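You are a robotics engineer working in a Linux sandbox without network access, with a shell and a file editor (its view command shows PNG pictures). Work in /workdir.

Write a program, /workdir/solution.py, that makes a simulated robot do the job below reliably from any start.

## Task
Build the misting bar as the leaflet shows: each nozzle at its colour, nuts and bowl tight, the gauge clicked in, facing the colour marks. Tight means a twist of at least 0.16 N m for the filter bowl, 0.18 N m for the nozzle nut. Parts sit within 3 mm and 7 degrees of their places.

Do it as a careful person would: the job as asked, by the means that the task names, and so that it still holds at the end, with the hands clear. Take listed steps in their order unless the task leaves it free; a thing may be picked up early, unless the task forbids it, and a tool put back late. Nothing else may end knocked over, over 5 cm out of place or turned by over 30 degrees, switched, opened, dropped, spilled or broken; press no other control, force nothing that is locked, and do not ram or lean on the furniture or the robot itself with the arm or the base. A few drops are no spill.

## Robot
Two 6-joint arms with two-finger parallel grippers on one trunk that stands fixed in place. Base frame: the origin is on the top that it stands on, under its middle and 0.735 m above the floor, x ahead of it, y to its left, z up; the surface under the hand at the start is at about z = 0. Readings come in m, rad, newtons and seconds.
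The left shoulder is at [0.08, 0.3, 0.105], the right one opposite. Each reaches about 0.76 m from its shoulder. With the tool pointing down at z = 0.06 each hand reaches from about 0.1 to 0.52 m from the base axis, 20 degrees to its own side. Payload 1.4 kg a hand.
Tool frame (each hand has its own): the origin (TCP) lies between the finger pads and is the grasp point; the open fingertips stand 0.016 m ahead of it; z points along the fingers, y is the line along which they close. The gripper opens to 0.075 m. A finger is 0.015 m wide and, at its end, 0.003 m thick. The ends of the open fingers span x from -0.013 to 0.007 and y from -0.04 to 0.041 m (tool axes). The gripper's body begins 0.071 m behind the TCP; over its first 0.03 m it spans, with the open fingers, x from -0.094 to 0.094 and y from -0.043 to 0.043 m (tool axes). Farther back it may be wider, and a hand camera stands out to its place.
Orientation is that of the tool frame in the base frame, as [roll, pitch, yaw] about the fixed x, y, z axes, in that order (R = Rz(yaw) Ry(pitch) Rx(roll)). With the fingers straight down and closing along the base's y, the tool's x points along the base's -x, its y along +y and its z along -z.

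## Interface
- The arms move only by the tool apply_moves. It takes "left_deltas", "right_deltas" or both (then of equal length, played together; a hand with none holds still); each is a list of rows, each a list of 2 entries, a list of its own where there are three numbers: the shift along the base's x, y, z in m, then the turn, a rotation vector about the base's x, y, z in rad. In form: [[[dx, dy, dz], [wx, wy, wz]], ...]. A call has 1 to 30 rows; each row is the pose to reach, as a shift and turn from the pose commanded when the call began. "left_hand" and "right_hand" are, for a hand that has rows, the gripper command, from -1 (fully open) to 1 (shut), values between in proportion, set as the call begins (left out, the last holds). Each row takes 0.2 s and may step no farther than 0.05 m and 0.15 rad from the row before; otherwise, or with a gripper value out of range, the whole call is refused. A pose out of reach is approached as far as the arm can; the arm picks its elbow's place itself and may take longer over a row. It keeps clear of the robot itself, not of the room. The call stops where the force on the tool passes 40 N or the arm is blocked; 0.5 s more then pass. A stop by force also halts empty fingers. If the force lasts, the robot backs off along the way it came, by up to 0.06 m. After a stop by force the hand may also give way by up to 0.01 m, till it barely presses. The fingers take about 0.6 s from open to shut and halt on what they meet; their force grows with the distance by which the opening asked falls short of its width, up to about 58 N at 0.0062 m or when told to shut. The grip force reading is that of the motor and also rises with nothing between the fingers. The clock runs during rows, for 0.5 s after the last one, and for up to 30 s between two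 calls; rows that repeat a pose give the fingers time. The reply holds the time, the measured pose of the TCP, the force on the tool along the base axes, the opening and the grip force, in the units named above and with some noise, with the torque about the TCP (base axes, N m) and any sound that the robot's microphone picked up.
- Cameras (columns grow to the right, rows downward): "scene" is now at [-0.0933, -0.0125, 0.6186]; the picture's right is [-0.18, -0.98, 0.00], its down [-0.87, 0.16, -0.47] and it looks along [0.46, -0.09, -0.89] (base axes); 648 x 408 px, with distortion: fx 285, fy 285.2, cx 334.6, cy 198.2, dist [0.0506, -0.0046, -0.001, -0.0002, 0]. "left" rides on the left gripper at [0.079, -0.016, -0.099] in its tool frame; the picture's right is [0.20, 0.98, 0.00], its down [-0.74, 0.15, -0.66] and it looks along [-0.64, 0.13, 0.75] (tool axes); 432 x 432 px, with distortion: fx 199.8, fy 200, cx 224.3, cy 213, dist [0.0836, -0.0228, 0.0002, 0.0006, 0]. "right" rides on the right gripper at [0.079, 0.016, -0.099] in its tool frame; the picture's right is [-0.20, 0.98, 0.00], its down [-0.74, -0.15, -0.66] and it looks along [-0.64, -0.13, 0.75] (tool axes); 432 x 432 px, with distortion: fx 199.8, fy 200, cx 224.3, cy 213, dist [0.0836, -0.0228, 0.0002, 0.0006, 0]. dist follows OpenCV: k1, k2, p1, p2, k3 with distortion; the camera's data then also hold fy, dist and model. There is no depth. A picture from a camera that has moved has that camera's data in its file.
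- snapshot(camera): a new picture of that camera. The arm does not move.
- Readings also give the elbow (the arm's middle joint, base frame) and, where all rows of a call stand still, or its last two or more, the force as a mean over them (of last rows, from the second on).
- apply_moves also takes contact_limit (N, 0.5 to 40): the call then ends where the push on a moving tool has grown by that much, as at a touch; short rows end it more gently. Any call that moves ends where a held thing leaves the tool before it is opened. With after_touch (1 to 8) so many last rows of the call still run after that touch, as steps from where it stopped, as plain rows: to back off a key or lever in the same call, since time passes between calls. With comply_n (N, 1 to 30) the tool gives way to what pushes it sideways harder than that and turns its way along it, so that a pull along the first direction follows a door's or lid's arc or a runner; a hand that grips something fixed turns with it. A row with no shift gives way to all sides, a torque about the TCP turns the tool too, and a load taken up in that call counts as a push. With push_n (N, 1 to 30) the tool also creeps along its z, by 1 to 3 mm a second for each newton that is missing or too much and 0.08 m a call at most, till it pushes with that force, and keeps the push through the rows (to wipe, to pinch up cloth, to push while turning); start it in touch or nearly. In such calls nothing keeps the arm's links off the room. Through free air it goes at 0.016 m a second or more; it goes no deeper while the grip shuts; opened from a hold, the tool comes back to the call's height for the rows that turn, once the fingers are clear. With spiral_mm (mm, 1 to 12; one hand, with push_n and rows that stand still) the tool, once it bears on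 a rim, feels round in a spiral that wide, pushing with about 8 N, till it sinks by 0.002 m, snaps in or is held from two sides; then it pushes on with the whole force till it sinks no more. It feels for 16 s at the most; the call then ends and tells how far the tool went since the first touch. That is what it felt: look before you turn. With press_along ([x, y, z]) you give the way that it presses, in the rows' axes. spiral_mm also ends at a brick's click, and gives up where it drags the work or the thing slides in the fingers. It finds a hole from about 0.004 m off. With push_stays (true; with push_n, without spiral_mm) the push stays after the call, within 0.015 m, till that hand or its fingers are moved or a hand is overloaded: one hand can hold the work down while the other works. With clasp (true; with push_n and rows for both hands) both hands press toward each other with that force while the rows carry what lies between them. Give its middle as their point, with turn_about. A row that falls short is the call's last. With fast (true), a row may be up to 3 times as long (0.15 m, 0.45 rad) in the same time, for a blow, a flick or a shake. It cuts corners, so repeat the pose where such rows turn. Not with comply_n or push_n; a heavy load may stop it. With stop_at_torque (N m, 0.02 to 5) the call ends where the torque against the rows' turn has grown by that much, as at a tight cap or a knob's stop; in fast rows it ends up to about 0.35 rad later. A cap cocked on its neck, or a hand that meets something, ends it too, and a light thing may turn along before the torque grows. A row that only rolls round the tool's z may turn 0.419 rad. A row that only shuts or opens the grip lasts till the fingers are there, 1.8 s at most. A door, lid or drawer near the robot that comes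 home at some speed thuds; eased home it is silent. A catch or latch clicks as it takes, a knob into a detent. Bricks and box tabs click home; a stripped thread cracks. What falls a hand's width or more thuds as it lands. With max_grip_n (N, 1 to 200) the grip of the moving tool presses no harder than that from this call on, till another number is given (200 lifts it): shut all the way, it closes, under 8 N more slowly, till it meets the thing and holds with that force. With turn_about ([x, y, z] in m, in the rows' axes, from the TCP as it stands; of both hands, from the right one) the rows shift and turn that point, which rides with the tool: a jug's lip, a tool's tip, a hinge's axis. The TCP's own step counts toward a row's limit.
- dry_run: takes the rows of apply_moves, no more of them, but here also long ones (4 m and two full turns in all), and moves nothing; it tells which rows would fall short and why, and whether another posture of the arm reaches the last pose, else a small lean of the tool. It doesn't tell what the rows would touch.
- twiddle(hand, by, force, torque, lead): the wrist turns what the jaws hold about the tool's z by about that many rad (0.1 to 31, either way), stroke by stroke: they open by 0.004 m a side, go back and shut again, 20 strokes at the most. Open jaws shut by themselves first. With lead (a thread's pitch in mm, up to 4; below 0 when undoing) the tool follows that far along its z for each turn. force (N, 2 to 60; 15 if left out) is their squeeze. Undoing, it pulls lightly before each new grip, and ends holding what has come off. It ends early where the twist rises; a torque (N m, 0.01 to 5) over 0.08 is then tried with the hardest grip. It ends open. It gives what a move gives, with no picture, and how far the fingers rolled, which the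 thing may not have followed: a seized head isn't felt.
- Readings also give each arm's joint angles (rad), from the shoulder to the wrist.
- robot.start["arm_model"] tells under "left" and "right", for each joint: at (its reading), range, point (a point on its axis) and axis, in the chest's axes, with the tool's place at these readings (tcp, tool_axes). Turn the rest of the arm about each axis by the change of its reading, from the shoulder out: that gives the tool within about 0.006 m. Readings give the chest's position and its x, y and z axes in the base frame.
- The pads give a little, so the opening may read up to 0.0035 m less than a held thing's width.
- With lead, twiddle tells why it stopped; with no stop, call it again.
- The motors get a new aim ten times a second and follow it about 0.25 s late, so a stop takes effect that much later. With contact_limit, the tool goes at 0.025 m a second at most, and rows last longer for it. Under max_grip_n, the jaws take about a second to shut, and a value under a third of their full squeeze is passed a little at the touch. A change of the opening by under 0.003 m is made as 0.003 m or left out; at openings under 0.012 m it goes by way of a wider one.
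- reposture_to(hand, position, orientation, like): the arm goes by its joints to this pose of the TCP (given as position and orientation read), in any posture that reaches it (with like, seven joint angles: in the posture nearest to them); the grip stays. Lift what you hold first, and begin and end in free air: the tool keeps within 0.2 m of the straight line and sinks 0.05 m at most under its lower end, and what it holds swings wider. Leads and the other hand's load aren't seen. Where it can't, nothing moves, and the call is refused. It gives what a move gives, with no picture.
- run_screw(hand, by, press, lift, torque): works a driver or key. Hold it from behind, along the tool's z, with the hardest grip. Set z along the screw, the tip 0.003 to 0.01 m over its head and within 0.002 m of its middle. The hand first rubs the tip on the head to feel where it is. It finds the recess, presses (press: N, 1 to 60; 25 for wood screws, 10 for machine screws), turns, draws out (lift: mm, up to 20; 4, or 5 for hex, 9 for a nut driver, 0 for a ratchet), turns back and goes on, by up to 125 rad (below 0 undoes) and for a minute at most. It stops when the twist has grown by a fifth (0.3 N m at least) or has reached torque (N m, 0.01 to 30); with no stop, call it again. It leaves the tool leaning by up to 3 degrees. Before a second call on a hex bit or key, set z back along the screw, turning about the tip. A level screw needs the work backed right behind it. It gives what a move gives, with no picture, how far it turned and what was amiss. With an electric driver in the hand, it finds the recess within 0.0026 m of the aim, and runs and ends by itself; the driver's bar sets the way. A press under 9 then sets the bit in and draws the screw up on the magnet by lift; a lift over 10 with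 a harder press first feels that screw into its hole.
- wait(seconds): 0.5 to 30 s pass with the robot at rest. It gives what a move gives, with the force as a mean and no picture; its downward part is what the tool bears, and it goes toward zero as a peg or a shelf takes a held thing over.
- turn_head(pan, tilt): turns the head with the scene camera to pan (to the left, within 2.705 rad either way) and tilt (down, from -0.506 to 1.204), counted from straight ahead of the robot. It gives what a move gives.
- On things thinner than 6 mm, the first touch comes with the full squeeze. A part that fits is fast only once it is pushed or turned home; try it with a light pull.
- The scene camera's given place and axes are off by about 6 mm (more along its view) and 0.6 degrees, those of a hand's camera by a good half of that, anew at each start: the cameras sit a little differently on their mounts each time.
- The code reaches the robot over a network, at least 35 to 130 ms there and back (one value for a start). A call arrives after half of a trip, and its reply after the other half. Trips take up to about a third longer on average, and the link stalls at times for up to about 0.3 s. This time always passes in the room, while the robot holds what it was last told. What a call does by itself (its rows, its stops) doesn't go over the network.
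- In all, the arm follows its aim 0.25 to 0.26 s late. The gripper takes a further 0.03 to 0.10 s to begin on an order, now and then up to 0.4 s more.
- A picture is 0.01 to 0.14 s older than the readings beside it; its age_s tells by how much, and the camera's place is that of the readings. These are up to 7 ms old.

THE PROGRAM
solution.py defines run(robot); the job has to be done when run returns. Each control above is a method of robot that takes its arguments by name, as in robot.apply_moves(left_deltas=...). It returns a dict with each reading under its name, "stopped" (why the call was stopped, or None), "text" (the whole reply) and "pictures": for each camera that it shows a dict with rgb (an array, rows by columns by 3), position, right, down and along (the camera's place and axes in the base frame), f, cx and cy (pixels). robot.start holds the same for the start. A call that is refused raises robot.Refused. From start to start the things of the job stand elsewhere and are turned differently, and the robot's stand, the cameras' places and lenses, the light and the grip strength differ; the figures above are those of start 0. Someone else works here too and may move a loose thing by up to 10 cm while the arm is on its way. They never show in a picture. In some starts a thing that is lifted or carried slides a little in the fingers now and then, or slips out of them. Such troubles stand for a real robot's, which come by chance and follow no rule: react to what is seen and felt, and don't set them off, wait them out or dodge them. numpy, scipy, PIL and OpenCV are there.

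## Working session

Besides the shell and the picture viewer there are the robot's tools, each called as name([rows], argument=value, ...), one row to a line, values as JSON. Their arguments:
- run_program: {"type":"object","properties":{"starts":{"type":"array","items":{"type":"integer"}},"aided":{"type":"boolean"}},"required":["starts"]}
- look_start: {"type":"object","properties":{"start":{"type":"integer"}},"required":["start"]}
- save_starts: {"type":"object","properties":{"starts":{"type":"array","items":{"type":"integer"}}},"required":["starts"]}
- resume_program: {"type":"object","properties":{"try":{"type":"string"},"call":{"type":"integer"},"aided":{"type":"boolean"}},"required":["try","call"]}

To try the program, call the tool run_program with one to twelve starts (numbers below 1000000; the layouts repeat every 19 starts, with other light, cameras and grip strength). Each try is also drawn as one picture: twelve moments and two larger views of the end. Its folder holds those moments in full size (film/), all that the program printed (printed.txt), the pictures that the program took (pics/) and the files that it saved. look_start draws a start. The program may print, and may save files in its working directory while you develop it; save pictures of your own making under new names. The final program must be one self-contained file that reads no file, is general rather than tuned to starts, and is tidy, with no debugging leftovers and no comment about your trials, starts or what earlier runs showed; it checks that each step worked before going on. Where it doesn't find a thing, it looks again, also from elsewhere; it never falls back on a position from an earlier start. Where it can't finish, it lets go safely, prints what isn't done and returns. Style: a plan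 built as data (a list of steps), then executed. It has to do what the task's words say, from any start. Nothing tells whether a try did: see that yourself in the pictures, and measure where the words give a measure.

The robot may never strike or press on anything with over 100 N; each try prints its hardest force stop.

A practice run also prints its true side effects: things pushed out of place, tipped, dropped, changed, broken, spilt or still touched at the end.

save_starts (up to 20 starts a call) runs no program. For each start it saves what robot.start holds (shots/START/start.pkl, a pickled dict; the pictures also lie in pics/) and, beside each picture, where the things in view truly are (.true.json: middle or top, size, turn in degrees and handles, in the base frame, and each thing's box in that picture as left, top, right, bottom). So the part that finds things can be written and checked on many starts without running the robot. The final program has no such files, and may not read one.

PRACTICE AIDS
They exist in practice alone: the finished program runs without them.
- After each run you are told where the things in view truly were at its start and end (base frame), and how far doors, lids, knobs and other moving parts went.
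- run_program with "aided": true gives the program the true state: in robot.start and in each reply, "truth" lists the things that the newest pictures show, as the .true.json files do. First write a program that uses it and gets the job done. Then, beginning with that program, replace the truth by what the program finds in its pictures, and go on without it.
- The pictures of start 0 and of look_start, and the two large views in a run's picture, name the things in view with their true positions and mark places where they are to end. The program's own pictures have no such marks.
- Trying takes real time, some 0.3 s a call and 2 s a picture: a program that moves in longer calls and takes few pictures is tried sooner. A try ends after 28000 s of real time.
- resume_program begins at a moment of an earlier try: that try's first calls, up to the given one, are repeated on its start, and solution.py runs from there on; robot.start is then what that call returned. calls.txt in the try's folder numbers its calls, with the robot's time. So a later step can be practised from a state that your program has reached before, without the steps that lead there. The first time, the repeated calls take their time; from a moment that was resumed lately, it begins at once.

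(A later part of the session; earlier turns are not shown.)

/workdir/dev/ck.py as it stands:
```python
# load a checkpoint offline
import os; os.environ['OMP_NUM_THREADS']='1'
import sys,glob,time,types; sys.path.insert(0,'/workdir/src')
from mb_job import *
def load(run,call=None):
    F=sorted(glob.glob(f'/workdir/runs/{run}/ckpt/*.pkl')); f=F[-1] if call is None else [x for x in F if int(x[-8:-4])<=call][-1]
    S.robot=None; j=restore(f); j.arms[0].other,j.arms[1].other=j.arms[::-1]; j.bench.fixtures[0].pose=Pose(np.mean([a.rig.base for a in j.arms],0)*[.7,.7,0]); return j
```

```bash
cd /workdir; cat src/m8_bench.py src/m9_scout.py
```

```text
from m7_plan import *  # dev
from devtrace import *  # dev

# ---------------------------------------------------------------- what the cameras tell of the bench

KIT = {SCREEN: 1, BOWL: 1, STRAINER: 4, NUT: 4, GAUGE: 1, **{kind: 1 for kind in NOZZLES.values()}}


def wood_gains(rgb):
    """Channel gains that give the board's wood its usual colour, or None if too little of it shows."""
    pixels = rgb[::4, ::4].reshape(-1, 3) + 1.0
    red, blue = np.log(pixels[:, 0] / pixels[:, 1]), np.log(pixels[:, 1] / pixels[:, 2])
    wood = (red > 0.13) & (red < 0.36) & (blue > 0.2) & (blue < 0.6) & (pixels[:, 1] > 60)
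    return COLOURS[MATERIAL["wood"]] / np.median(pixels[wood], 0) if wood.sum() > 300 else None


def find_bar(view):
    """The bar and the colours of its marks from the filter's end on, found by the row of marks; or None."""
    size = np.array(view.image.shape[1::-1])
    patch = Patch(view, [], size / 2, size / 2 - 2, 1.0)
    spots = []
    for colour in MARKS:
        count, _, stats, centres = cv2.connectedComponentsWithStats(np.uint8(patch.density(colour) > 8))
        spots += [(colour, view.at_height(patch.uv[0, 0] + centres[i], 19.4 * MM))
                  for i in range(1, count) if stats[i, cv2.CC_STAT_AREA] > 12]
    best, best_quality = None, 0.3
    for (_, first), (_, last) in itertools.permutations(spots, 2):
        if abs(norm(first - last) + PORT_Y[-1] * MM) > 0.015:
            continue
        places = np.linspace(first, last, 4)
        row = [min(spots, key=lambda s: norm(s[1] - place)) for place in places]
        marks = tuple(colour for colour, _ in row)
        if len(set(marks)) == 4 and norm(np.array([p for _, p in row]) - places, axis=1).max() < 0.012:
            R = about(Z, np.arctan2(-(first - last)[0], (first - last)[1]))
            bar = Body(bar_model(marks), Pose(places.mean(0) - R @ np.array([-35.4, np.mean(PORT_Y), 19.4]) * MM, R))
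            fit = fit_body(bar, [view], [Body(board_model(), bar.pose)], stiffness([0.01, 0.01, 1e-5, 1e-4, 1e-4, 0.1]))
            if fit.quality > best_quality:
                best, best_quality = (bar, marks), fit.quality
    return best


def prior_about(point, origin, sigmas, R):
    """Information matrix for a pose at origin whose standard deviations hold at another point, along the axes R."""
    lever = np.eye(6)
    lever[:3, 3:] = np.cross(np.eye(3), point - origin).T
    return lever.T @ stiffness(sigmas, R) @ lever


class Bench:
    """The fixed things, the loose parts, and the looking that keeps them up to date."""

    def __init__(self, robot, arms):
        self.robot, self.arms = robot, arms
        self.gains = {camera: [] for camera in ("scene", *SIDE)}
        self.parts, self.fixtures, self.backdrop = [], [Body(stand_model(), Pose())], []
        self.bar = self.board = self.marks = self.landmark = self.finder = None
        self.phantoms, self.floor, self.looks = [], 0.075, 0
        self._terrain = None, None
        self.lenses = {arm: self.view(arm.hand, robot.start["pictures"][arm.hand]) for arm in arms}

    def view(self, camera, picture):
        gains = wood_gains(picture["rgb"])
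        if gains is not None and len(self.gains[camera]) < 15:
            self.gains[camera].append(gains)
        return View(picture, np.median(self.gains[camera], 0) if self.gains[camera] else 1.0)

    def lay_out(self, bar, marks):
        self.bar, self.marks, self.board = bar, marks, Body(board_model(), bar.pose)
        self.fixtures[1:] = [bar, self.board, Body(surroundings_model(), bar.pose)]
        self.backdrop = [Body(backdrop_model(), bar.pose)]
        self.move_bar(bar.pose)

    def move_bar(self, pose):
        """Sets the bar's pose, and with it the poses of the parts on it."""
        self.bar.pose = pose
        fitted = [part for part in self.parts if part.seat]
        for part in fitted:
            part.pose = pose @ part.seat
        pieces = self.board.model.pieces + self.bar.model.pieces_at(self.board.pose.inv @ pose)
        self.landmark = Body(Model(pieces), self.board.pose)
        self.finder = Finder(Terrain([self.board, self.bar] + fitted), self.board)

    def world(self, but=None):
        return self.fixtures + self.backdrop + [part for part in self.parts if part is not but]

    def terrain(self, but=None):
        bodies = [body for body in self.world(but) if body not in self.backdrop]
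        key = [self.floor] + [(body, body.pose) for body in bodies]
        if key != self._terrain[0]:
            corner = self.board.pose(np.array([TABLE_X[1], TABLE_Y[1], 0]) * MM)
            self._terrain = key, Terrain(bodies, [(corner, normal) for normal in self.board.pose.R.T[:2]], self.floor)
        return self._terrain[1]

    def overview(self):
        """A picture from the head."""
        view = self.view("scene", self.robot.snapshot(camera="scene")["pictures"]["scene"])
        view.robot = [Body(limb_model(arm.hand, arm.q, True), Pose()) for arm in self.arms]
        return view

    def look(self, arm):
        """A picture from a hand, with the camera's pose as the calibration has it."""
        view = self.view(arm.hand, self.robot.snapshot(camera=arm.hand)["pictures"][arm.hand])
        q = inverse(arm.hand, view.pose @ arm.rig.mount.inv)
        if abs(q - arm.q).max() < 0.02:
            arm.q = q
        self.looks += 1
        view.arm, view.links, view.number = arm, arm.links, self.looks
        view.robot = [Body(hand_model(arm.width), Pose())] + [
            Body(limb_model(each.hand, each.rig.true(each.q), each is not arm), Pose(each.rig.base)) for each in self.arms]
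        self.seat(view)
        keep(view)  # dev
        return view

    @staticmethod
    def seat(view):
        view.pose, view.robot[0].pose = view.arm.rig.camera(view.links), view.arm.rig.tool(view.links)

    def sight_fingers(self, view):
        arm, fingers = view.arm, view.robot[0]
        anchor = fingers.pose
        if not arm.finger_sightings:
            shift, middle = view.best_shift(fingers, [self.landmark], 10)
            fingers.pose = anchor.shifted((view.ray(middle + shift) - view.ray(middle)) * 0.125)
        fit = fit_body(fingers, [view], [self.landmark], stiffness([0.003] * 3 + [0.002] * 3), anchor=anchor)
        if fit.quality > 0.5:
            R = view.pose.R
            arm.finger_sightings[view.number] = view.pose.inv(fingers.pose.p), R.T @ fit.information[:3, :3] @ R

    def calibrate(self, arm, views, search=0, sigmas=(0.008,) * 3 + (0.05,) * 3):
        """Fits the arm's calibration to what its views show of the bar, the board and its own open fingers."""
        others = [b for b in self.world() if b not in (self.bar, self.board)]
        for view in views:
            self.seat(view)
            if self.floor:
                self.sight_fingers(view)
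            fit = fit_camera(view, self.landmark, others, search, sigmas)
            arm.sightings.pop(view.number, None)
            if fit.quality > 0.4 and fit.count > 100:
                arm.sightings[view.number] = view.links, view.pose, fit.information
            shot(view, [self.landmark], f"cal {fit.quality:.2f} {fit.count}")  # dev
        if arm.sightings:
            misses = arm.rig.solve(list(arm.sightings.values()), list(arm.finger_sightings.values()))
            log("cal", arm.hand, f"{fit.quality:.2f}", fit.count, misses[-1:].round(1), len(misses), (misses > 5).sum(), misses.round(1) if len(views) > 1 else "")  # dev
        for view in views:
            self.seat(view)

    def sight(self, body, view, hiding=()):
        """The bar or the board as this view has it, which takes out what is left of the arm's errors; or None."""
        world = [b for b in self.world() if b not in (body, self.bar)] + list(hiding)
        for doubt, reaches in ((1, (6, 4, 3, 2)), (2, (16, 12, 8, 6, 4, 3, 2))):
            seen = Body((self.bar if body is self.bar else self.landmark).model, body.pose)
            sigmas = (0.002 * doubt, 0.002 * doubt, 0.001, 0.003, 0.003, 0.005 * doubt**2)
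            fit = fit_body(seen, [view], world, prior_about(view.arm.tool.p, body.pose.p, sigmas, np.eye(3)), reaches, gap=3.0)
            point = body.pose.inv(view.arm.tool.p)  # dev
            log("   sight %.2f" % fit.quality, fit.count, mm(seen.pose(point) - body.pose(point)), (rotvec(seen.pose.R @ body.pose.R.T) / DEG).round(2))  # dev
            if fit.quality > 0.44:
                return seen
        return None

    def sharpness(self, arm, cameras, points):
        """How well each camera pose would show each point, from 0 to 1."""
        lens = self.lenses[arm]
        if not lens.robot:
            lens.robot, lens.pose = [Body(hand_model(arm.OPEN), arm.rig.mount.inv)], Pose()
            grid = np.stack(np.meshgrid(*(np.arange(0, n, 4) for n in lens.image.shape[1::-1])), -1)
            free = lens.cast(lens.robot, lens.ray(grid.reshape(-1, 2)))[1].reshape(grid.shape[:2]) < 0
            lens.margin = cv2.distanceTransform(np.pad(np.uint8(free), 1), cv2.DIST_L2, 3)[1:-1, 1:-1]
        columns = []
        for some in np.array_split(points, len(points) // 40 + 1):
            local = cameras.inv(some)
            cell = np.clip(lens.pixel(local) / 4, 0, np.array(lens.margin.shape[::-1]) - 1).astype(int)
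            far = norm(local, axis=-1)
            steep = (cameras.p[:, None, 2] - some[:, 2]) / far
            columns.append(np.float32(np.clip((lens.margin[cell[..., 1], cell[..., 0]] - 2) / 5, 0, 1)
                                      * np.clip((0.42 - far) / 0.2, 0, 1) * np.clip((steep - 0.35) / 0.35, 0, 1)))
        return np.hstack(columns)

    def sides(self, middle, views, world):
        """The views that show a point clearly, the nearest first."""
        def clear(view):
            ray = middle - view.pose.p
            return (ray @ view.pose.axis > 0.05 and norm(ray) < 0.45 and view.inside(view.pixel(middle), 15)
                    and view.cast(world + view.robot, unit(ray)[None])[0][0] > norm(ray) - 0.012)
        return sorted(filter(clear, views), key=lambda view: norm(middle - view.pose.p))

    def missing(self):
        held = [arm.part for arm in self.arms if arm.part]
        return [kind for kind, count in KIT.items() if sum(p.kind is kind for p in self.parts + held) < count]

    def gone(self, part, view, shown):
        """Whether the view, which has to show this share of the part's place, has it empty. Forgets the part if so."""
        world = self.world() + [arm.part for arm in self.arms if arm.part is not None and arm is view.arm]
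        if part.fast or norm(part.middle - view.pose.p) > 0.28 or exposure(view, part, world) < shown:
            return False
        evidence = judge(part, [view], world)[1]
        log("   there %.2f" % evidence, part.kind.name) if shown < 0.8 else 0  # dev
        if evidence < -0.3:
            self.parts.remove(part)
            shot(view, [part], f"gone {evidence:.2f}", part.middle)  # dev
            compare(f"GONE {evidence:.2f}", part)  # dev
        return evidence < -0.3

    def audit(self, view):
        """Forgets the parts that the view plainly shows to be gone, and looks in it for those that are missing."""
        for part in list(self.parts):
            self.gone(part, view, 0.8)
        if self.missing():
            self.discover([view])

    def discover(self, views, earlier=()):
        """Adds the parts of the kit that are not yet known and that these views show. Returns the doubtful finds."""
        leads = [(norm(middle - view.pose.p) + 0.2 * (self.finder.ground.under(middle) > 0.015), view, middle, kinds)
                 for view in views for middle, kinds in self.finder.blobs(self.missing(), view, self.world())]
        tried, doubtful = [], []
        for _, view, middle, kinds in sorted(leads, key=lambda lead: lead[0]):
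            kinds = [kind for kind in kinds if kind in self.missing()]
            if not kinds or sum(norm(middle - place) < 0.02 for place in tried) > 1:
                continue
            sides = self.sides(middle, [*views, *earlier], self.world())
            if view not in sides or any(part.model.distance(part.pose.inv(middle)[None])[0] < 0.004 for part in self.parts):
                continue
            tried.append(middle)
            part = self.finder.identify(kinds, middle, [view] + [v for v in sides if v is not view][:2], self.world())
            if part and all(norm(part.middle - other.middle) > 0.012 for other in self.parts + self.phantoms):
                (self.parts if part.sure >= 1 else doubtful).append(part)
                shot(view, [part], f"found {part.kind.name} {part.sure:.2f}", part.middle)  # dev
                compare(f"found {part.sure:.2f}", part)  # dev
        return sorted((part for part in doubtful if part.kind in self.missing()), key=lambda part: -part.sure)

    def spots(self, part, count):
        """Free places on the board for putting the part down, spread over the reach of both arms."""
        grid = self.board.pose(np.array(list(itertools.product(range(-160, 125, 20), range(-410, 395, 20), [9]))) * MM)
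        disc = np.concatenate([r * about(Z, np.arange(20) * np.pi / 10)[:, :, 0] for r in np.linspace(0, 1, 7)])
        under = [self.terrain(part).under(grid[:, None] + disc * (part.model.girth + margin)) for margin in (0.008, 0.03)]
        reach = np.array([norm((grid - shoulder(hand))[:, :2], axis=1) for hand in SIDE])
        free = (under[0].min(1) > 0.008) & (under[1].max(1) < 0.01) & (abs(reach.min(0) - 0.28) < 0.1)
        grid, reach = grid[free], reach[:, free]
        if not len(grid):
            return grid
        chosen = [reach.max(0).argmin(), (norm(grid - part.middle, axis=1) + abs(reach.min(0) - 0.27)).argmin()]
        while len(chosen) < count:
            chosen.append((norm(grid[:, None] - grid[chosen], axis=-1).min(1) - 0.15 * norm(grid - part.middle, axis=1)).argmax())
        return grid[chosen]

    def waystations(self, part):
        """Where the part may be put down on its way: first standing or in its holes, then lying."""
        kind, standing, lying = part.kind, [], []
        for (*mouth, bore), foot in zip(kind.sockets, self.finder.sockets(kind)):
            if all(norm((other.middle - foot)[:2]) > 0.02 for other in self.parts if other is not part):
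                play = min((bore - kind.stem[1]) / 2, 2.2)
                hole = Hole(self.board, np.array(mouth) * MM, min(kind.stem[0], 11) * MM, play=play * MM)
                slack, cost = (0, 1.6) if play < 1.5 else (20 if kind.round else 10, 0.9)
                standing += [Station(Pose(foot, about(Z, yaw * DEG)), slack=slack * DEG, tilt=50 * DEG, cost=cost, hole=hole)
                             for yaw in range(0, 1 if kind.round else 360, 15)]
        for (tip, slack), (rank, spot) in itertools.product(kind.parkings, enumerate(self.spots(part, 8))):
            for yaw in range(0, 360 if tip else 1, 30) if rank < 3 or not tip else ():
                R = about(Z, yaw * DEG) @ about(Y, tip * DEG)
                pose = self.finder.ground.settled(kind.model, Pose(spot - R @ kind.model.centre, R))
                (lying if tip else standing).append(Station(pose, slack=slack * DEG, cost=1.5 if tip else 0.8))
        return standing, lying
from m8_bench import *  # dev

# ---------------------------------------------------------------- moving about and looking for things

class Scout:
    """Takes the hands from place to place and to where their cameras show what is needed."""

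    def __init__(self, robot):
        self.robot = robot
        self.arms = left, right = [Arm(robot, hand) for hand in SIDE]
        left.other, right.other = right, left
        self.bench, self.planner = Bench(robot, self.arms), Planner(self.arms)
        self.lookouts = self.planner.lookouts
        S.bench = self.bench  # dev

    @staticmethod
    def load(arm):
        return arm.in_hand(arm.part.model.points[::2]) if arm.part else None

    def go(self, arm, goal, width=None):
        """Takes the arm to these joint angles by a clear way. Returns whether there was one."""
        if not arm.aim_known:
            arm.anchor()
        route = self.planner.route(arm, goal, max(width or 0, arm.width), self.bench.terrain(), self.load(arm))
        if route is not None:
            arm.follow(route, 0.9, width=width)
        return route is not None

    def retire(self, arm, postures=()):
        """Raises the arm out of the way, and most of all out of the way of these postures of the other arm."""
        apart = np.min([self.planner.apart(arm, HOMES, q) for q in [arm.other.q, *postures]], 0)
        room = self.planner.room(arm, HOMES, arm.width, self.bench.terrain(), self.load(arm), True)
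        order = np.argsort(-np.minimum(apart, 0.1), kind="stable")
        for home in HOMES[order[room[order] > 0.007]]:
            if abs(arm.q - home).max() < 0.05 or self.go(arm, home):
                return
        raise Setback(f"the {arm.hand} arm cannot get out of the way")

    def make_way(self, arm, postures, distance=0.08):
        """Sends the other arm aside if it is nearer than this to any of these postures of the arm."""
        if self.planner.apart(arm, postures, arm.other.q).min() < distance:
            self.retire(arm.other, postures)

    def travel(self, arm, goal, width=None):
        """Takes the arm to these joint angles, after sending the other arm aside if need be."""
        for distance in (0.08, np.inf):
            self.make_way(arm, np.linspace(arm.q, goal, 7), distance)
            if self.go(arm, goal, width):
                return
        raise Setback(f"no clear way for the {arm.hand} arm")

    def look_from_best(self, worths):
        """Takes a picture from the clear lookout that is worth most, less the way there; None if there is none."""
        offers, most = [], max(worth.max() for worth in worths.values())
        for arm, worth in worths.items():
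            q = self.lookouts[arm]
            score = worth - 0.06 * most * abs(q - arm.q).max(1)
            order = np.argsort(-score)[:200]
            room = self.planner.room(arm, q[order], arm.OPEN, self.bench.terrain())
            offers += [(score[i], arm, q[i]) for i in order[(room > 0.016) & (worth[order] > 0)][:2]]
        for _, arm, q in sorted(offers, key=lambda offer: -offer[0]):
            try:
                self.travel(arm, q, arm.OPEN)
                return self.bench.look(arm)
            except Setback as setback:
                print(setback)
        return None

    def look_at(self, point, unlike=(), arms=None):
        """A close picture of a point, from another side than these views."""
        worths = {}
        for arm in arms or self.arms:
            cameras = arm.rig.camera(self.lookouts[arm])
            worths[arm] = self.bench.sharpness(arm, cameras, point[None])[:, 0] * (1.3 - 2 * norm(cameras.p - point, axis=1))
            for view in unlike:
                worths[arm] *= np.clip(angle_between(cameras.p - point, view.pose.p - point) / (45 * DEG), 0.05, 1)
        return self.look_from_best(worths)

    def spot_bar(self):
        """The bar and its marks as the head sees them, after moving the arms and the head if need be."""
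        found = find_bar(self.bench.overview())
        for pan, tilt in ((0, 1.1), (0.45, 1.0), (-0.3, 1.0), (0.2, 0.85)):
            if found:
                break
            for arm in self.arms:
                if self.bench.bar:
                    self.retire(arm)
                else:
                    arm.anchor(HOMES[0])
            self.robot.turn_head(pan=pan, tilt=tilt)
            found = find_bar(self.bench.overview())
        if not found:
            raise Setback("the bar is not in sight", bar_moved=True)
        log("bar", mm(found[0].pose.p), rotvec(found[0].pose.R) / DEG, found[1])  # dev
        return found

    def follow_bar(self):
        """Finds the bar again on its board, first from the head and then from close by."""
        bench, views = self.bench, []
        for arm in self.arms:
            self.retire(arm)
        bench.move_bar(self.spot_bar()[0].pose)
        for _ in range(2):
            views += filter(None, [self.look_at(bench.bar.pose(np.array([-0.02, 0, 0.05])), views,
                                                [arm for arm in self.arms if not arm.part])])
        bar = Body(bench.bar.model, bench.bar.pose)
        fit = fit_body(bar, views, bench.world(), stiffness([0.01, 0.01, 1e-5, 1e-4, 1e-4, 0.1]), (14, 10, 6, 4, 3, 2))
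        if fit.quality > 0.45:
            bench.move_bar(bar.pose)

    def ground(self):
        """Points all over the table where a part may lie, and how likely each is."""
        grid = np.array(list(itertools.product(range(-400, 200, 30), range(-470, 510, 30), [15]))) * MM
        ground = self.bench.board.pose(grid)
        free = Terrain(self.bench.fixtures).under(ground) < 0.03
        return ground[free], np.where((grid[free, 0] > -0.26) & (abs(grid[free, 1]) < 0.48), 1.0, 0.15)

    def shown(self, view, ground):
        """How well the view shows each point of the ground."""
        rays = ground - view.pose.p
        open_ = view.cast(self.bench.world() + view.robot, unit(rays))[0] > norm(rays, axis=1) - 0.015
        return self.bench.sharpness(view.arm, view.pose[None], ground)[0] * open_

    def novelty(self, arm, views):
        """How unlike the postures of these views each lookout is."""
        novelty = np.ones(len(self.lookouts[arm]))
        for view in views:
            if view.arm is arm:
                off = (self.lookouts[arm] - view.links) / [0.6, 0.8, 0.8, 0.6, 0.5, 1.2]
                novelty *= 1 - 0.9 * np.exp(-(off**2).sum(1))
        return novelty

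    def survey(self):
        """Calibrates each arm on the bar, then looks over the whole bench for the parts."""
        bench = self.bench
        bench.lay_out(*self.spot_bar())
        for arm in self.arms:
            arm.sightings.clear()
        along_bar = bench.bar.pose(np.array(list(itertools.product((-35, 10), range(-190, 190, 30), [50]))) * MM)
        views, (ground, unseen) = [], self.ground()
        for arm in self.arms:
            q = self.lookouts[arm]
            cameras, height = arm.rig.camera(q), forward(arm.hand, q).p[:, 2]
            of_bar, of_ground = (bench.sharpness(arm, cameras, points) for points in (along_bar, ground))
            own = np.clip(0.6 + 4 * SIDE[arm.hand] * ground[:, 1], 0, 1)
            for _ in range(14):
                if len(arm.sightings) < 5:
                    worth = of_bar.mean(1) * (height > (0.125 if arm.sightings else 0.17)) * self.novelty(arm, views)
                else:
                    worth = of_ground @ np.float32(unseen * own) * self.novelty(arm, views)
                    if worth.max() < 4:
                        break
                view = self.look_from_best({arm: worth})
                if view:
                    views.append(view)
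                    bench.calibrate(arm, [view], 32 if len(arm.sightings) < 3 else 12)
                    unseen *= 1 - self.shown(view, ground)
            bench.calibrate(arm, [view for view in views if view.arm is arm])
            if len(arm.sightings) < 4:
                raise Setback(f"the {arm.hand} arm could not be calibrated")
            log("rig", arm.rig.x[:6] / DEG, mm(arm.rig.x[6:12]), arm.rig.x[12:15] / DEG, mm(arm.rig.x[15:18]))  # dev
        bench.fixtures[0].pose = Pose(np.mean([arm.rig.base for arm in self.arms], 0) * [0.7, 0.7, 0])
        self.search(KIT, ground, unseen, views, bench.discover(views), 10)
        bench.floor = 0.0

    def search(self, kinds, ground, unseen, views, doubtful, looks):
        """Looks at doubtful finds and at the unseen ground until no part of these kinds is missing."""
        bench, examined = self.bench, []
        sight = functools.lru_cache(None)(lambda arm: bench.sharpness(arm, arm.rig.camera(self.lookouts[arm]), ground))
        for _ in range(looks):
            wanted = [kind for kind in bench.missing() if kind in kinds]
            log("missing", [k.name for k in wanted], len(doubtful))  # dev
            if not wanted:
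                return
            doubtful = [part for part in doubtful
                        if part.kind in wanted and sum(norm(part.middle - place) < 0.02 for place in examined) < 2]
            if doubtful:
                examined.append(doubtful.pop(0).middle)
                view = self.look_at(examined[-1], bench.sides(examined[-1], views, bench.world())[:2])
            else:
                view = self.look_from_best({arm: sight(arm) @ np.float32(unseen) * self.novelty(arm, views)
                                            for arm in self.arms})
            if view:
                unseen = unseen * (1 - 0.9 * self.shown(view, ground))
                doubtful = bench.discover([view], views) + doubtful
                views = views[-20:] + [view]

    def search_again(self, kind, place=None):
        """Looks for a part that has gone missing, first around the place where it was last seen."""
        ground, unseen = self.ground()
        if place is not None:
            unseen = unseen * (0.1 + 1 / (1 + (norm((ground - place)[:, :2], axis=1) / 0.09) ** 4))
        self.search([kind], ground, unseen, [], [], 20)
```

```bash
cd /workdir; cat src/m6_arm.py
```

```text
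from m5_find import *  # dev

# ---------------------------------------------------------------- driving a soft arm

class Setback(Exception):
    """Something did not go as planned; the step is tried again from what the cameras show."""

    def __init__(self, what, place=None, bar_moved=False):
        super().__init__(what)
        self.place, self.bar_moved = place, bar_moved


def subdivided(hand, path, shift, turn):
    """The joint path with points put in so that the tool steps no farther than this."""
    while True:
        tools = forward(hand, path)
        steps = np.maximum(norm(np.diff(tools.p, axis=0), axis=1) / shift,
                           norm(rotvec(tools.R[1:] @ np.swapaxes(tools.R[:-1], 1, 2)), axis=1) / turn)
        steps = np.maximum(steps, abs(np.diff(path, axis=0)).max(1) / (1.5 * turn))
        if steps.max() <= 1:
            return path
        path = np.concatenate([path[:1]] + [np.linspace(a, b, int(n) + 2)[1:] for a, b, n in zip(path, path[1:], steps)])


def paced(hand, path, pace):
    """Points along a joint path, one for each row, that start briskly and ease to a stop."""
    path = subdivided(hand, path, 0.01, 0.03)
    tools = forward(hand, path)
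    steps = np.maximum(norm(np.diff(tools.p, axis=0), axis=1) / 0.045,
                       norm(rotvec(tools.R[1:] @ np.swapaxes(tools.R[:-1], 1, 2)), axis=1) / 0.135)
    along = np.r_[0, np.cumsum(np.maximum(steps, abs(np.diff(path, axis=0)).max(1) / 0.2) + 1e-9)]
    left, step = [0.0], 0.06
    while left[-1] < along[-1]:
        left.append(left[-1] + min(step, pace, 0.6 * (along[-1] - left[-1]) + 0.3))
        step *= 2.2
    marks = along[-1] * (1 - np.array(left[::-1]) / left[-1])
    return np.stack([np.interp(marks, along, joint) for joint in path.T], 1)


class Arm:
    """One arm: its readings, its last command, and moves that allow for the friction and play of its joints."""

    PLAY = np.array([0.17, 0.08, 0.02, 0.03, 0.12, 0.09]) * DEG
    FRICTION = np.array([7.2, 6, 6, 12, 15.2, 15]) * 1e-3
    DRAG = np.array([0, 2.2, 2.2, 6, 0, 0]) * 1e-3
    SCATTER = np.array([0.002, 0.002, 0.002, 0.0012, 0.0012, 0.0012])
    STIFFNESS = np.array([80.0, 80, 80, 10, 10, 10])
    DITHER = np.r_[np.repeat(np.linspace(1.5, 0.6, 6) * (-1.0) ** np.arange(6), 2), 0]
    OPEN = 0.075

    def __init__(self, robot, hand):
        self.robot, self.hand, self.other, self.clicked, self.shut = robot, hand, None, False, False
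        self.note(robot.start)
        self.aim, self.aim_known, self.play = self.q, False, np.zeros(6)
        self.rig = Rig(hand, self.reading.inv @ View(robot.start["pictures"][hand]).pose)
        self.sightings, self.finger_sightings = {}, {}
        self.part = self.in_hand = self.as_gripped = self.holding = self.clearest = None

    def note(self, reply):
        def read(name):
            return np.array(reply[f"{self.hand}_{name}"])

        self.reading = Pose(read("position"), Rotation.from_euler("xyz", read("orientation")).as_matrix())
        joints, solved = np.delete(read("joint angles"), 2), inverse(self.hand, self.reading)
        self.q = solved if abs(solved - joints).max() < 0.006 else joints
        self.width, self.force, self.moment = float(read("width")), read("wrist_force"), read("moment")
        self.clicked |= any(sound in reply.get("text", "").partition("heard")[2] for sound in ("snap", "click"))
        return reply

    @property
    def links(self):
        return self.q - self.play

    @property
    def tool(self):
        return self.rig.tool(self.links)

    def friction(self, q=None):
        """How far each joint lags behind its command when it moves, and how far it sags besides."""
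        load = self.DRAG * gravity_load(self.hand, self.q if q is None else q)
        return self.FRICTION + abs(load), 0.18 * load

    @property
    def lean(self):
        """Which way the command pulls each joint: 1 or -1 where it is about to move."""
        lag, sag = self.friction()
        return (self.aim + sag - self.q) / lag

    def anchor(self, q=None):
        """Gives the arm an absolute command, so that later rows start from a known pose. Needs free air."""
        q = np.clip(self.q if q is None else q, LIMITS[:, 0] + 0.01, LIMITS[:, 1] - 0.01)
        pose = forward(self.hand, q)
        try:
            self.note(self.robot.reposture_to(hand=self.hand, position=pose.p.tolist(), like=np.insert(q, 2, 0).tolist(),
                                              orientation=Rotation.from_matrix(pose.R).as_euler("xyz").tolist()))
            self.aim, self.aim_known = q, True
        except self.robot.Refused as refusal:
            print(f"the {self.hand} arm keeps its last command: {refusal}")

    def _take_up_play(self, before, aims):
        q, play, travel, lag = before, self.play, 0, self.friction()[0]
        for aim in aims:
            step = np.clip(q, aim - lag, aim + lag) - q
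            q, play, travel = q + step, np.clip(play + step, -self.PLAY, self.PLAY), travel + abs(step)
        self.play = np.where(travel > 0.01, play, np.clip(self.play + self.q - before, -self.PLAY, self.PLAY))

    def _play_rows(self, rows, options):
        """One call. Returns what was amiss, or None. A stop sets both arms' commands to where they are."""
        before, deltas = self.q, forward(self.hand, rows).minus(forward(self.hand, self.aim)).reshape(-1, 2, 3)
        reply = self.note(self.robot.apply_moves(**{f"{self.hand}_deltas": deltas.tolist()}, **options))
        self.aim, short = rows[-1], "out of reach" in reply["text"]
        self._take_up_play(before, rows)
        record(self)  # dev
        if reply["stopped"] or short:
            for arm in (self, self.other):
                arm.note(reply)
                arm.aim, arm.aim_known = arm.q, False
        if "leant on" in reply["text"] or short and abs(self.q - rows[-1]).max() > 0.06:
            return reply["stopped"] or "blocked"
        return reply["stopped"]

    def send(self, aims, width=None, **options):
        """Commands these joint angles, one row each. Returns whether a torque that was asked for ended the move."""
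        aims = np.clip(aims, LIMITS[:, 0] - 0.02, LIMITS[:, 1] + 0.02)
        aims = subdivided(self.hand, np.vstack([self.aim, aims]), 0.049, 0.148)[1:]
        if width is not None:
            options[f"{self.hand}_hand"], self.shut = float(np.clip(1 - 2 * width / self.OPEN, -1, 1)), width == 0
        for rows in np.array_split(aims, (len(aims) + 29) // 30):
            way, amiss = np.vstack([self.q, rows]), self._play_rows(rows, options)
            if self.part and (amiss and "left the tool" in amiss or self.width < self.holding - 0.006):
                name, self.part = self.part.kind.name, None
                raise Setback(f"the {name} slipped out of the fingers", self.tool.p)
            if amiss and "torque" in amiss:
                return True
            if amiss and "blocked" in amiss:
                refuge = way[max(norm(way - self.q, axis=1).argmin() - 3, 0)]
                refuge = refuge + self.friction()[0] * np.clip((refuge - self.q) / 0.003, -1, 1)
                self._play_rows(subdivided(self.hand, np.array([self.aim, refuge]), 0.03, 0.1)[1:31], {})
            if amiss:
                raise Setback(f"the {self.hand} arm was stopped: {amiss.partition(';')[0]}")
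        return False

    def follow(self, path, pace=1.0, push=None, **options):
        """Takes the links through these joint angles, leading each joint by what its friction holds back.

        push: a force to exert meanwhile, and the point of the tool where it acts."""
        path = paced(self.hand, np.vstack([self.links, path]), pace)
        (lags, sags), lean = self.friction(path), np.clip(self.lean, -1, 1)
        slack, aims = self.aim + sags[0] - self.links - (lags[0] + self.PLAY) * lean, []
        for before, q, lag, sag in zip(path, path[1:], lags[1:], sags[1:]):
            lean = np.clip(lean + (q - before) / 0.003, -1, 1)
            slack = slack * np.clip(1 - abs(q - before) / 0.01, 0, 1)
            aims.append(q + (lag + self.PLAY) * lean - sag + slack + (self.strain(q, *push) if push else 0))
        return self.send(np.array(aims), **options)

    def strain(self, q, force, point):
        """How far the command must lie beyond the joints for a point of the tool to exert this force."""
        return force @ self.rig.slopes(q, point) / self.STIFFNESS

    def line(self, start, goal):
        """Joint angles along the straight way between two tool poses, as far as it is in reach."""
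        change = goal.minus(start)
        share = np.linspace(0, 1, int(max(norm(change[:3]) / 0.006, norm(change[3:]) / 0.05)) + 2)[:, None]
        path = self.rig.joints(Pose(start.p + share * change[:3], rot(share * change[3:]) @ start.R))
        room = joint_room(path)
        return path[np.cumprod(room > np.clip(room[0] - 0.005, -0.06, -0.01)) > 0]

    def rest(self):
        """Takes the strain off the joints."""
        self.send(self.q[None])

    def grip(self, width, rows=3, **options):
        """Sets the opening with the arm at rest, and once more if the call is cut short."""
        held = self.part
        try:
            self.send(np.tile(self.q, (rows, 1)), width=width, **options)
        except Setback:
            if held:
                raise
            self.send(np.tile(self.q, (rows, 1)), width=width, **options)

    def swing(self, point, height, step=0.004, ease=True):
        """Takes a point of the tool to a height with the shoulder alone, which leaves the other joints undisturbed."""
        change, (lag, sag) = (self.rig.swung(self.links, point, height) - self.links)[1], self.friction()
        begin = self.q[1] - sag[1] + np.sign(change) * lag[1] * max(np.sign(change) * self.lean[1], 0.85)
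        share = np.linspace(0, 1, int(abs(height - self.tool(point)[2]) / step) + 3)[1:]
        aims = np.tile(self.q if ease else self.aim, (len(share), 1))
        aims[:, 1] = begin + change * (1 - (1 - share) ** 1.6)
        self.send(aims)

    @property
    def bearing(self):
        """Roughly the force with which the shoulder presses down, beyond its friction."""
        return ((self.lean - 1) * self.friction()[0] * self.STIFFNESS)[1] / norm((self.reading.p - shoulder(self.hand))[:2])

    def sink(self, point, height, force=2.0, stage=0.006):
        """Swings a point of the tool down in stages, to a height or until it bears on something or the wrist gives.
        Returns what is left."""
        for count in range(12):
            before, above = self.q, self.tool(point)[2] - height
            if above < 0.0007:
                break
            self.swing(point, height + max(above - stage, 0), 0.0025, ease=not count)
            given = self.rig.slopes(self.links, point)[2, 2:] @ (self.q - before)[2:]
            log("    sink", mm(self.tool(point)[2] - height), mm(given), "%.1f" % self.bearing) if S.fine else 0  # dev
            if self.bearing > force or given > max(0.4 * min(above, stage), 0.0008):
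                break
        return self.tool(point)[2] - height

    def scrub(self, point, reach):
        """Feels for a hole near a point of the tool that bears on its rim: lifts it, sets it down this far to one side
        and zigzags it lightly across to the other. Returns whether it sank in or was caught on the way."""
        start, J = self.tool(point), self.rig.slopes(self.links, point)
        along = np.eye(6)[3] * np.copysign(1 / norm(J[:2, 3]), J[2, 3])
        level, across = -SHOULDER * (J[2] @ along) / J[2, 1], 1 / norm(J[:2, 0])
        way, up = unit(J @ (along + level)), self.rig.swung(self.links, point, start[2] + 0.002)
        self.follow([up, up - reach * (along + level)], 0.06)
        self.sink(point, start[2] - 0.003, 1.2, 0.003)
        middle, swerve, progress = self.q[0], 1, np.linspace(0, 0.0022, 10)[1:, None]
        for _ in range(7):
            moved, (lag, sag) = self.tool(point) - start, self.friction()
            drag = (np.sign(along[3]) * self.lean[3] - 1) * lag[3]
            log("    scrub along %.1f across %.1f z %.1f drag %.0f" % (moved @ way / MM, np.cross(Z, way) @ moved / MM, moved[2] / MM, drag * 1e3), "%.1f" % self.bearing, mm(self.q[0] - middle) / across)  # dev
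            if moved[2] < -0.0014 or drag > 0.032:
                return True
            if moved @ way > reach:
                break
            aims = self.q + progress * (along + level)
            aims[:, 1] += lag[1] - sag[1] + 0.0018 * across
            aims[:, 3] += np.sign(along[3]) * (lag[3] + max(drag, 0)) - sag[3]
            aims[:, 0] = middle + swerve * (lag[0] + self.PLAY[0] + 1.2 * reach * across) * np.repeat([1, -1, 1], 3)
            self.send(aims)
            swerve = -swerve
        return False

    def miss(self, point, target):
        """How far beside the target a swing would take a point of the tool."""
        return (target - self.rig.tool(self.rig.swung(self.links, point, target[2]))(point))[:2]

    def trim(self, point, target, tolerance, tries=3):
        """Shakes a joint or two into the place from which a swing takes a point of the tool to the target."""
        trail = []  # dev
        for _ in range(tries):
            miss = self.miss(point, target)
            trail.append(mm(miss))  # dev
            if norm(miss) < tolerance:
                break
            if norm(miss) > 0.025:
                raise Setback(f"the {self.hand} hand is too far off its aim")
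            J = self.rig.slopes(self.rig.swung(self.links, point, target[2]), point)
            J = J[:2] - np.outer(J[:2, 1] / J[2, 1], J[2])
            choices = []
            for joints in map(list, itertools.chain(*(itertools.combinations((0, 2, 3, 4, 5), n) for n in (1, 2)))):
                A = J[:, joints]
                change = np.linalg.solve(A.T @ A + 4e-5 * np.eye(len(joints)), A.T @ miss)
                scatter = ((A * self.SCATTER[joints]) ** 2).sum()
                choices.append((norm(miss - A @ change) ** 2 + scatter + 1e-4 * change @ change, joints, change))
            _, joints, change = min(choices, key=lambda c: c[0])
            trail.append(joints)  # dev
            aims, (lag, sag) = np.tile(self.q, (len(self.DITHER), 1)), self.friction()
            aims[:, joints] = (self.links - sag)[joints] + change + np.outer(self.DITHER, np.copysign(lag[joints], change))
            self.send(aims)
            self.play[joints] = 0
        log("   trim", *trail, mm(self.miss(point, target)))  # dev
```

```bash
cd /workdir; sed -n 262,352p src/ma_hands.py
```

```text
            self.let_go(arm, arm.part, station.pose)
        else:
            self.put_down(arm, station)

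    def fetch(self, part, goal, shunned):
        """Returns the arm that holds the part fit for the goal, after putting it down and taking it anew if need be."""
        for _ in range(8):
            way = self.planner.way(part, goal, self.bench.waystations(part), self.bench.terrain(part), shunned)
            if way is None:
                self.bench.parts.remove(part)
                raise Setback(f"there is no way to take the {part.kind.name}", part.middle)
            arm, tool, width, opening, station = way
            log("--- leg", arm.hand, "tilt %.0f" % (grasps_of(part.kind).tilt[S.grasp[0]] / DEG), "style", grasps_of(part.kind).style[S.grasp[0]], S.grasp[1:], "total %.1f" % S.total, arm.rig.joints(tool).round(2), "goal" if station is goal else (mm(station.pose.p), bool(station.hole)))  # dev
            shunned.append((arm, tool))
            tool = self.approach(arm, part, tool, opening)
            if tool is None:
                shunned.pop()
                continue
            self.pick(arm, part, tool, width, opening)
            if station is goal:
                return arm
            self.set_aside(arm, station)
            shunned.clear()
        raise Setback(f"the {part.kind.name} does not come to lie as needed")

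    def locate(self, part, place, views, leaning):
        """Fits a part to the views, at or above this place on the bar, and also leaning there if asked.
        Returns how well the views bear it out."""
        world, fits = self.bench.world(), []
        starts = [(place.shifted(rise * Z), 10 * rise) for rise in (0, 0.004, 0.009)]
        starts += [(place.turned(about(about(Z, way) @ X, 16 * DEG), place.p).shifted(0.003 * Z), 0.15)
                   for way in np.arange(6) * np.pi / 3 if leaning]
        for part.pose, doubt in starts:
            fit = fit_body(part, views, world, stiffness((0.0015, 0.0015, 0.004, 0.06, 0.06, 0.2)), (5, 3, 2, 2), gap=1.5)
            fits.append((presence(part, fit, views, world) - doubt, part.pose))
        quality, part.pose = max(fits, key=lambda f: f[0])
        return quality

    def inspect(self, arm, part, seat, leeway):
        """Looks at a part that should be at this seat on the bar, and from other sides while in doubt.
        Returns how well the pictures bear it out, and whether it sits right, give or take the leeway in height."""
        bench, place, taken, views, verdict = self.bench, self.bench.bar.pose @ seat, [], [], None
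        for look in range(3):
            part.pose = place
            view = bench.look(arm) if arm and not look else self.look_at(part.middle, taken, arm and [arm])
            taken += [view] * bool(view)
            seen = view and bench.sight(bench.bar, view)
            if seen and norm(seen.pose(seat.p) - place.p) < 0.006:
                view.carry(bench.bar.pose @ seen.pose.inv @ view.pose)
                views.append(view)
            if views:
                quality, off = self.locate(part, place, views, len(views) > 1), part.pose.minus(place)
                verdict = quality, (norm(off[:2]) < 0.0025 and abs(off[2]) < leeway
                                    and norm(off[3:5] if part.kind.round else off[3:]) < 6.5 * DEG)
                shot(views[-1], [part], f"inspect {quality:.2f}", part.middle)  # dev
                compare(f"inspect {len(views)} {quality:.2f} {mm(off[:3])} {verdict[1]}", part)  # dev
                if verdict[1] and quality > 0.5 or len(views) > 1 and quality < 0.1:
                    break
        if verdict is None:
            raise Setback("the bar has moved", bar_moved=True)
        return verdict

    def come_over(self, arm, part, tools, opening):
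        """Brings the hand over a part on the bar. Returns the tool poses as corrected by a look at the bar."""
        bench = self.bench
        self.make_way(arm, arm.rig.joints(tools))
        self.travel(arm, self.above(arm, tools[0], 0, 0.04)[0], opening)
        seen = bench.sight(bench.bar, bench.look(arm))
        if seen is None or norm(seen.pose(part.seat.p) - bench.bar.pose(part.seat.p)) > 0.006:
            raise Setback("the bar has moved", bar_moved=True)
        return tools.shifted(seen.pose(part.seat.p) - bench.bar.pose(part.seat.p))

    def twist(self, arm, part, tools, squeeze, pace, limit):
        """Grips a part at the first tool pose, turns it through the others unless the twist grows to the limit,
        and lets go. Returns how far the fingers rolled and the twist at the end."""
        width, start = part.kind.turning[0] * MM, tools[0](PAD)
        log("  at", mm(arm.tool(PAD) - start))  # dev
        arm.trim(PAD, start, 0.002, 2)
        if abs(arm.tool(PAD)[2] - start[2]) > 0.003:
            arm.swing(PAD, start[2])
        arm.grip(0, max_grip_n=squeeze)
        held, roll = -0.004 < arm.width - width < 0.003, arm.q[5]
        stopped = held and arm.follow(arm.rig.joints(tools), pace, (-2.5 * Z, PAD), stop_at_torque=limit)
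        rolled, twist = abs(arm.q[5] - roll), np.inf if stopped else arm.moment[2]
        log("  stroke", squeeze, arm.width, "turned %.0f" % (rolled / DEG), mm(arm.tool(PAD) - tools[-1](PAD)), arm.force, arm.moment, twist)  # dev
        arm.grip(width + 0.014)
        if not held:
            self.withdraw(arm, 0.04)
            raise Setback(f"the fingers lost the {part.kind.name}", part.middle)
        return rolled, twist
```

```bash
cd /workdir; cat dev/p3.py dev/p4.py dev/ed.py; ls runs | tail -15
```

```text
import sys; sys.path.insert(0,'/workdir/dev'); from p1 import *
import collections
def why(b,pl,part):
    st=Station(part.pose); T=b.terrain(part); G=grasps_of(part.kind); tools=pl.spins(part.kind,part.pose)[:,None]@G.tool
    tilt=np.broadcast_to(G.tilt,tools.p.shape[:2]).ravel(); W=np.broadcast_to(G.width,tools.p.shape[:2]).ravel(); tools=Pose(tools.p.reshape(-1,3),tools.R.reshape(-1,3,3))
    ok=(tools.axis[:,2]<-.25)&(abs(tools.R[:,2,1])<.65); tools,tilt,W=tools[ok],tilt[ok],W[ok]
    for arm in pl.arms:
        q=arm.rig.joints(tools); l=arm.rig.joints(tools.shifted(.02*Z)); reach=np.minimum(joint_room(q),joint_room(l)+.04); i=np.flatnonzero(reach>-.03)
        if not len(i): print('  ',arm.hand,'no reach'); continue
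        r=l[i]-np.outer(.02/norm((tools.p[i]-shoulder(arm.hand))[:,:2],axis=1),SHOULDER)
        M=np.c_[reach[i]*100,pl.hand_room(arm,q[i],W[0]+.013,T)*1e3,np.array([pl.body_room(arm,a,T) for a in (q[i],l[i],r)]).T*1e3,np.array([self_room(arm.hand,a) for a in (q[i],l[i],r)]).T*1e3]
        sc=np.minimum(M[:,0]-4,M[:,1:5].min(1)+2)
        for k in np.argsort(-sc)[:3]: print('  ',arm.hand,'tilt %.0f'%(tilt[i][k]/DEG),M[k].round(0),q[i][k].round(2))
if __name__=='__main__':
  for s in map(int,sys.argv[1].split(',')):
    b,pl=make(s,s)
    for p in b.parts:
        if min(norm((p.middle-shoulder(h))[:2]) for h in SIDE)<.16: print(s,p.kind.name,mm(p.middle),'board',mm(b.board.pose.inv(p.middle)),'tip %.0f'%(p.tip/DEG)); why(b,pl,p)
# offline plan test on surveyed layouts (first checkpoint of runs)
import sys; sys.path.insert(0,'/workdir/dev')
from ck import *
for r in sys.argv[1].split(','):
    F=sorted(glob.glob(f'/workdir/runs/{r}/ckpt/*.pkl')); j=load(r,int(F[0][-8:-4])); b,pl=j.bench,j.planner; out=[]; t0=time.time()
    for p in b.parts: p.model=p.kind.model
    for st in make_plan(b.marks):
        P=[p for p in b.parts if p.kind is st.kind and not p.seat]; goal=st.station(b); txt=st.kind.name[:3]+':'
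        if P:
            part=min(P,key=lambda p:norm(p.middle-goal.pose.p))
            for n in range(6):
                leg=pl.way(part,goal,b.waystations(part),b.terrain(part),())
                if not leg: txt+=f'FAIL{mm(part.middle)[:2].round()}'; break
                arm,tool,_,_,to=leg; g=S.grasp[0]; G=grasps_of(st.kind); txt+=f"{arm.hand[0].upper()}{G.tilt[g]/DEG:.0f}"+(f"[{S.total:.1f}]" if n==0 and S.total>2.5 else '')+(f"!{S.grasp[1:]}" if S.grasp[1] else '')
                arm.part=part; arm.in_hand=G.tool[g].inv; arm.width=G.width[g]
                if pl.put_pose(arm,to,b.terrain(part)) is None: txt+='NOPUT'
                arm.part=None; part.pose=to.pose
                if to is goal: break
                txt+='>'+('h' if to.hole else 'l' if part.tip>.5 else 's')+'>'
        else: part=Part(st.kind.model,goal.pose,kind=st.kind); b.parts.append(part); txt+='?'
        if st.torque:
            k=pl.stroke(st.kind,b.bar.pose(st.seat(st.rest).p),b.terrain(part)); txt+='/'+(f"{k[0].hand[0].upper()}{5*len(k[1].p)}" if k else 'NOSTROKE')
        part.seat=st.seat(st.rest); st.part=part; b.move_bar(b.bar.pose)
        if '>' in txt or '!' in txt or '?' in txt or 'FAIL' in txt or 'NO' in txt or '[' in txt: out.append(txt)
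    print(int(r.split('start')[1])%19,' '.join(out),f'{time.time()-t0:.0f}s',flush=True)
def sub(f,a,b,n=1):
    import glob
    f=glob.glob(f'/workdir/src/{f}*.py')[0]; s=open(f).read(); assert a in s,(f,a); open(f,'w').write(s.replace(a,b,n))
016_start36
016_start5
016_start8
017_start38
017_start39
017_start40
017_start43
017_start47
017_start48
017_start50
017_start51
017_start52
017_start53
017_start54
017_start55
```

```bash
cd /workdir; grep -n "phantoms" src/*.py; sed -n '/def appraise/,$p' src/m5_find.py | head -120; cat dev/p1.py; sed -n '/def swung/,/^$/p;/def slopes/,/^$/p' src/m4_rig.py
```

```text
src/m8_bench.py:57:        self.phantoms, self.floor, self.looks = [], 0.075, 0
src/m8_bench.py:224:            if part and all(norm(part.middle - other.middle) > 0.012 for other in self.parts + self.phantoms):
    def appraise(self, part, views, world):
        """Fits the part to the views that show it. Returns its worth, and sets how sure it is."""
        usable = [view for view in views if exposure(view, part, world) > 0.65]
        part.sure = 0.0
        if not usable:
            return 0.0
        fit, most = self.refine(part, usable, world), np.inf
        if part.kind is GAUGE and not (part.perch or self.socketed(part)):
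            others = [body for body in world if body is not part]
            stem, part.pose = self.turn_stem(part.pose, [patch_around(view, others, part.pose(DIAL.centre), 0.052, 30)
                                                         for view in usable])
            fit, most = self.refine(part, usable, world, ((3, 2), (2,))), 0.85 + stem / 250
            fit.quality += np.clip(stem / len(usable) / 900, 0, 0.2)
        area, mean, ordinary = judge(part, usable, world)
        part.sure = min(fit.quality / (0.42 if len(usable) > 1 else 0.52), mean / 0.35, ordinary / 0.55, most)
        log("   app", part.kind.name, mm(part.middle), round(part.tip / DEG), len(usable), np.round([area, mean, ordinary, fit.quality], 2)) if S.verbose else 0  # dev
        return max(area, 0) * fit.quality

    def identify(self, kinds, middle, views, world, reach=0.008):
        """The part of one of these kinds that best explains the views near a point, or None."""
        patch = patch_around(views[0], world, middle, 1.5 * max(k.model.girth for k in kinds) + reach, 24)
        guesses = sorted(((score, kind, pose) for kind in kinds for score, pose in self.guesses(kind, patch, middle)),
                         key=lambda g: -g[0])
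        parts = [Part(kind.model, pose, kind=kind) for score, kind, pose in guesses[:6] if score > max(0.55 * guesses[0][0], 3)]
        worths = [self.appraise(part, views, world) * (part.sure > 0.7) for part in parts]
        return parts[np.argmax(worths)] if any(worths) else None

    def blobs(self, kinds, view, world):
        """Places where the view shows something new in the colours of these kinds, with the kinds that may be there."""
        size = np.array(view.image.shape[1::-1])
        patch = Patch(view, world, size / 2, size / 2 - 2, 2.0)
        place = view.pose.p + patch.rays.reshape(*patch.shape, 3) * patch.depth[..., None]
        within = (patch.depth < 0.8) & (place[..., 0] > -0.12) & (place[..., 0] < 0.7) & (abs(place[..., 1]) < 0.8)
        groups = {}
        for kind in kinds:
            groups.setdefault(kind.shade, []).append(kind)
        found = []
        for shade, group in groups.items():
            new = np.uint8(within & (np.max([patch.evidence(MATERIAL[name]) for name in shade], 0) > 0.6))
            count, labels, stats, centres = cv2.connectedComponentsWithStats(
                cv2.morphologyEx(new, cv2.MORPH_OPEN, np.ones((2, 2), np.uint8)))
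            for i in range(1, count):
                uv = patch.uv[0, 0] + patch.stride * (centres[i] - 0.5)
                depth = np.median(patch.depth[labels == i])
                area = stats[i, cv2.CC_STAT_AREA] * (patch.stride * depth / view.focal[0] / MM) ** 2
                if 50 < area < 9000:
                    found.append((area, view.pose.p + view.ray(uv) * (depth - 15 * MM), group))
        return [f[1:] for f in sorted(found, key=lambda f: -f[0])]
# offline plan test on true layouts (random yaws for lying parts)
import os; os.environ['OMP_NUM_THREADS']='1'
import sys,glob,json,pickle,time,types; sys.path.insert(0,'/workdir/src')
from mb_job import *
KINDS={k.name:k for k in KIT}
def make(s,seed):
    rng=np.random.default_rng(seed); rob=types.SimpleNamespace(start=pickle.load(open(f'/workdir/shots/{s}/start.pkl','rb')))
    arms=[Arm(rob,h) for h in SIDE]; arms[0].other,arms[1].other=arms[::-1]; b=Bench(rob,arms); b.floor=0; b.lay_out(Body(bar_model(),Pose(np.r_[RED[s],0]*MM)),MARKS); T={}
    for f in glob.glob(f'/workdir/shots/{s}/pics/*.true.json'):
        for t in json.load(open(f))['things']: T[t['name'],tuple(t['centre'])]=t
    for t in T.values():
        k=KINDS.get(NAME.get(t['name'],t['name'].replace('mist ','')))
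        if not k: continue
        R=about(Z,rng.uniform(0,7))@about(Y,(-1 if k is GAUGE else 1)*t['tilt']*DEG); p=Pose(np.array(t['centre'])-R@k.model.centre,R); part=Part(k.model,p,kind=k); part.pose=b.finder.rest_of(part)[0]; b.parts.append(part)
    return b,Planner(arms)
if __name__=='__main__':
  for s in map(int,sys.argv[1].split(',')):
    b,pl=make(s,int(sys.argv[2])+s); out=[]; t0=time.time()
    for st in make_plan(MARKS):
        P=[p for p in b.parts if p.kind is st.kind and not p.seat]; goal=st.station(b); txt=st.kind.name[:3]+':'
        if P:
            part=min(P,key=lambda p:norm(p.middle-goal.pose.p))
            for n in range(6):
                leg=pl.way(part,goal,b.waystations(part),b.terrain(part),())
                if not leg: txt+='FAIL'; break
                arm,tool,_,_,to=leg; g=S.grasp[0]; G=grasps_of(st.kind); txt+=f"{arm.hand[0].upper()}{G.tilt[g]/DEG:.0f}"+(f"[{S.total:.1f}]" if n==0 and S.total>2.5 else '')
                arm.part=part; arm.in_hand=G.tool[g].inv; arm.width=G.width[g]
                if pl.put_pose(arm,to,b.terrain(part)) is None: txt+='NOPUT'
                arm.part=None; part.pose=to.pose
                if to is goal: break
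                txt+='>'+('h' if to.hole else 'l' if part.tip>.5 else 's')+'>'
        else: part=Part(st.kind.model,goal.pose,kind=st.kind); b.parts.append(part); txt+='?'
        if st.torque:
            k=pl.stroke(st.kind,b.bar.pose(st.seat(st.rest).p),b.terrain(part)); txt+='/'+(f"{k[0].hand[0].upper()}{5*len(k[1].p)}t{angle_between(k[1].axis[0],-Z)/DEG:.0f}" if k else 'NOSTROKE')
        part.seat=st.seat(st.rest); st.part=part; b.move_bar(b.bar.pose); out.append(txt)
    print(s,' '.join(out),f'{time.time()-t0:.0f}s',flush=True)
    def slopes(self, q, point):
        """How a point in the tool's frame moves with each joint."""
        places = self.tool(q + 1e-5 * np.vstack([np.zeros(6), np.eye(6)]))(point)
        return (places[1:] - places[0]).T / 1e-5

    def swung(self, q, point, height):
        """The joint angles after the shoulder alone has taken a point of the tool to this height."""
        for _ in range(3):
            q = q + SHOULDER * (height - self.tool(q)(point)[2]) / self.slopes(q, point)[2, 1]
        return q
```

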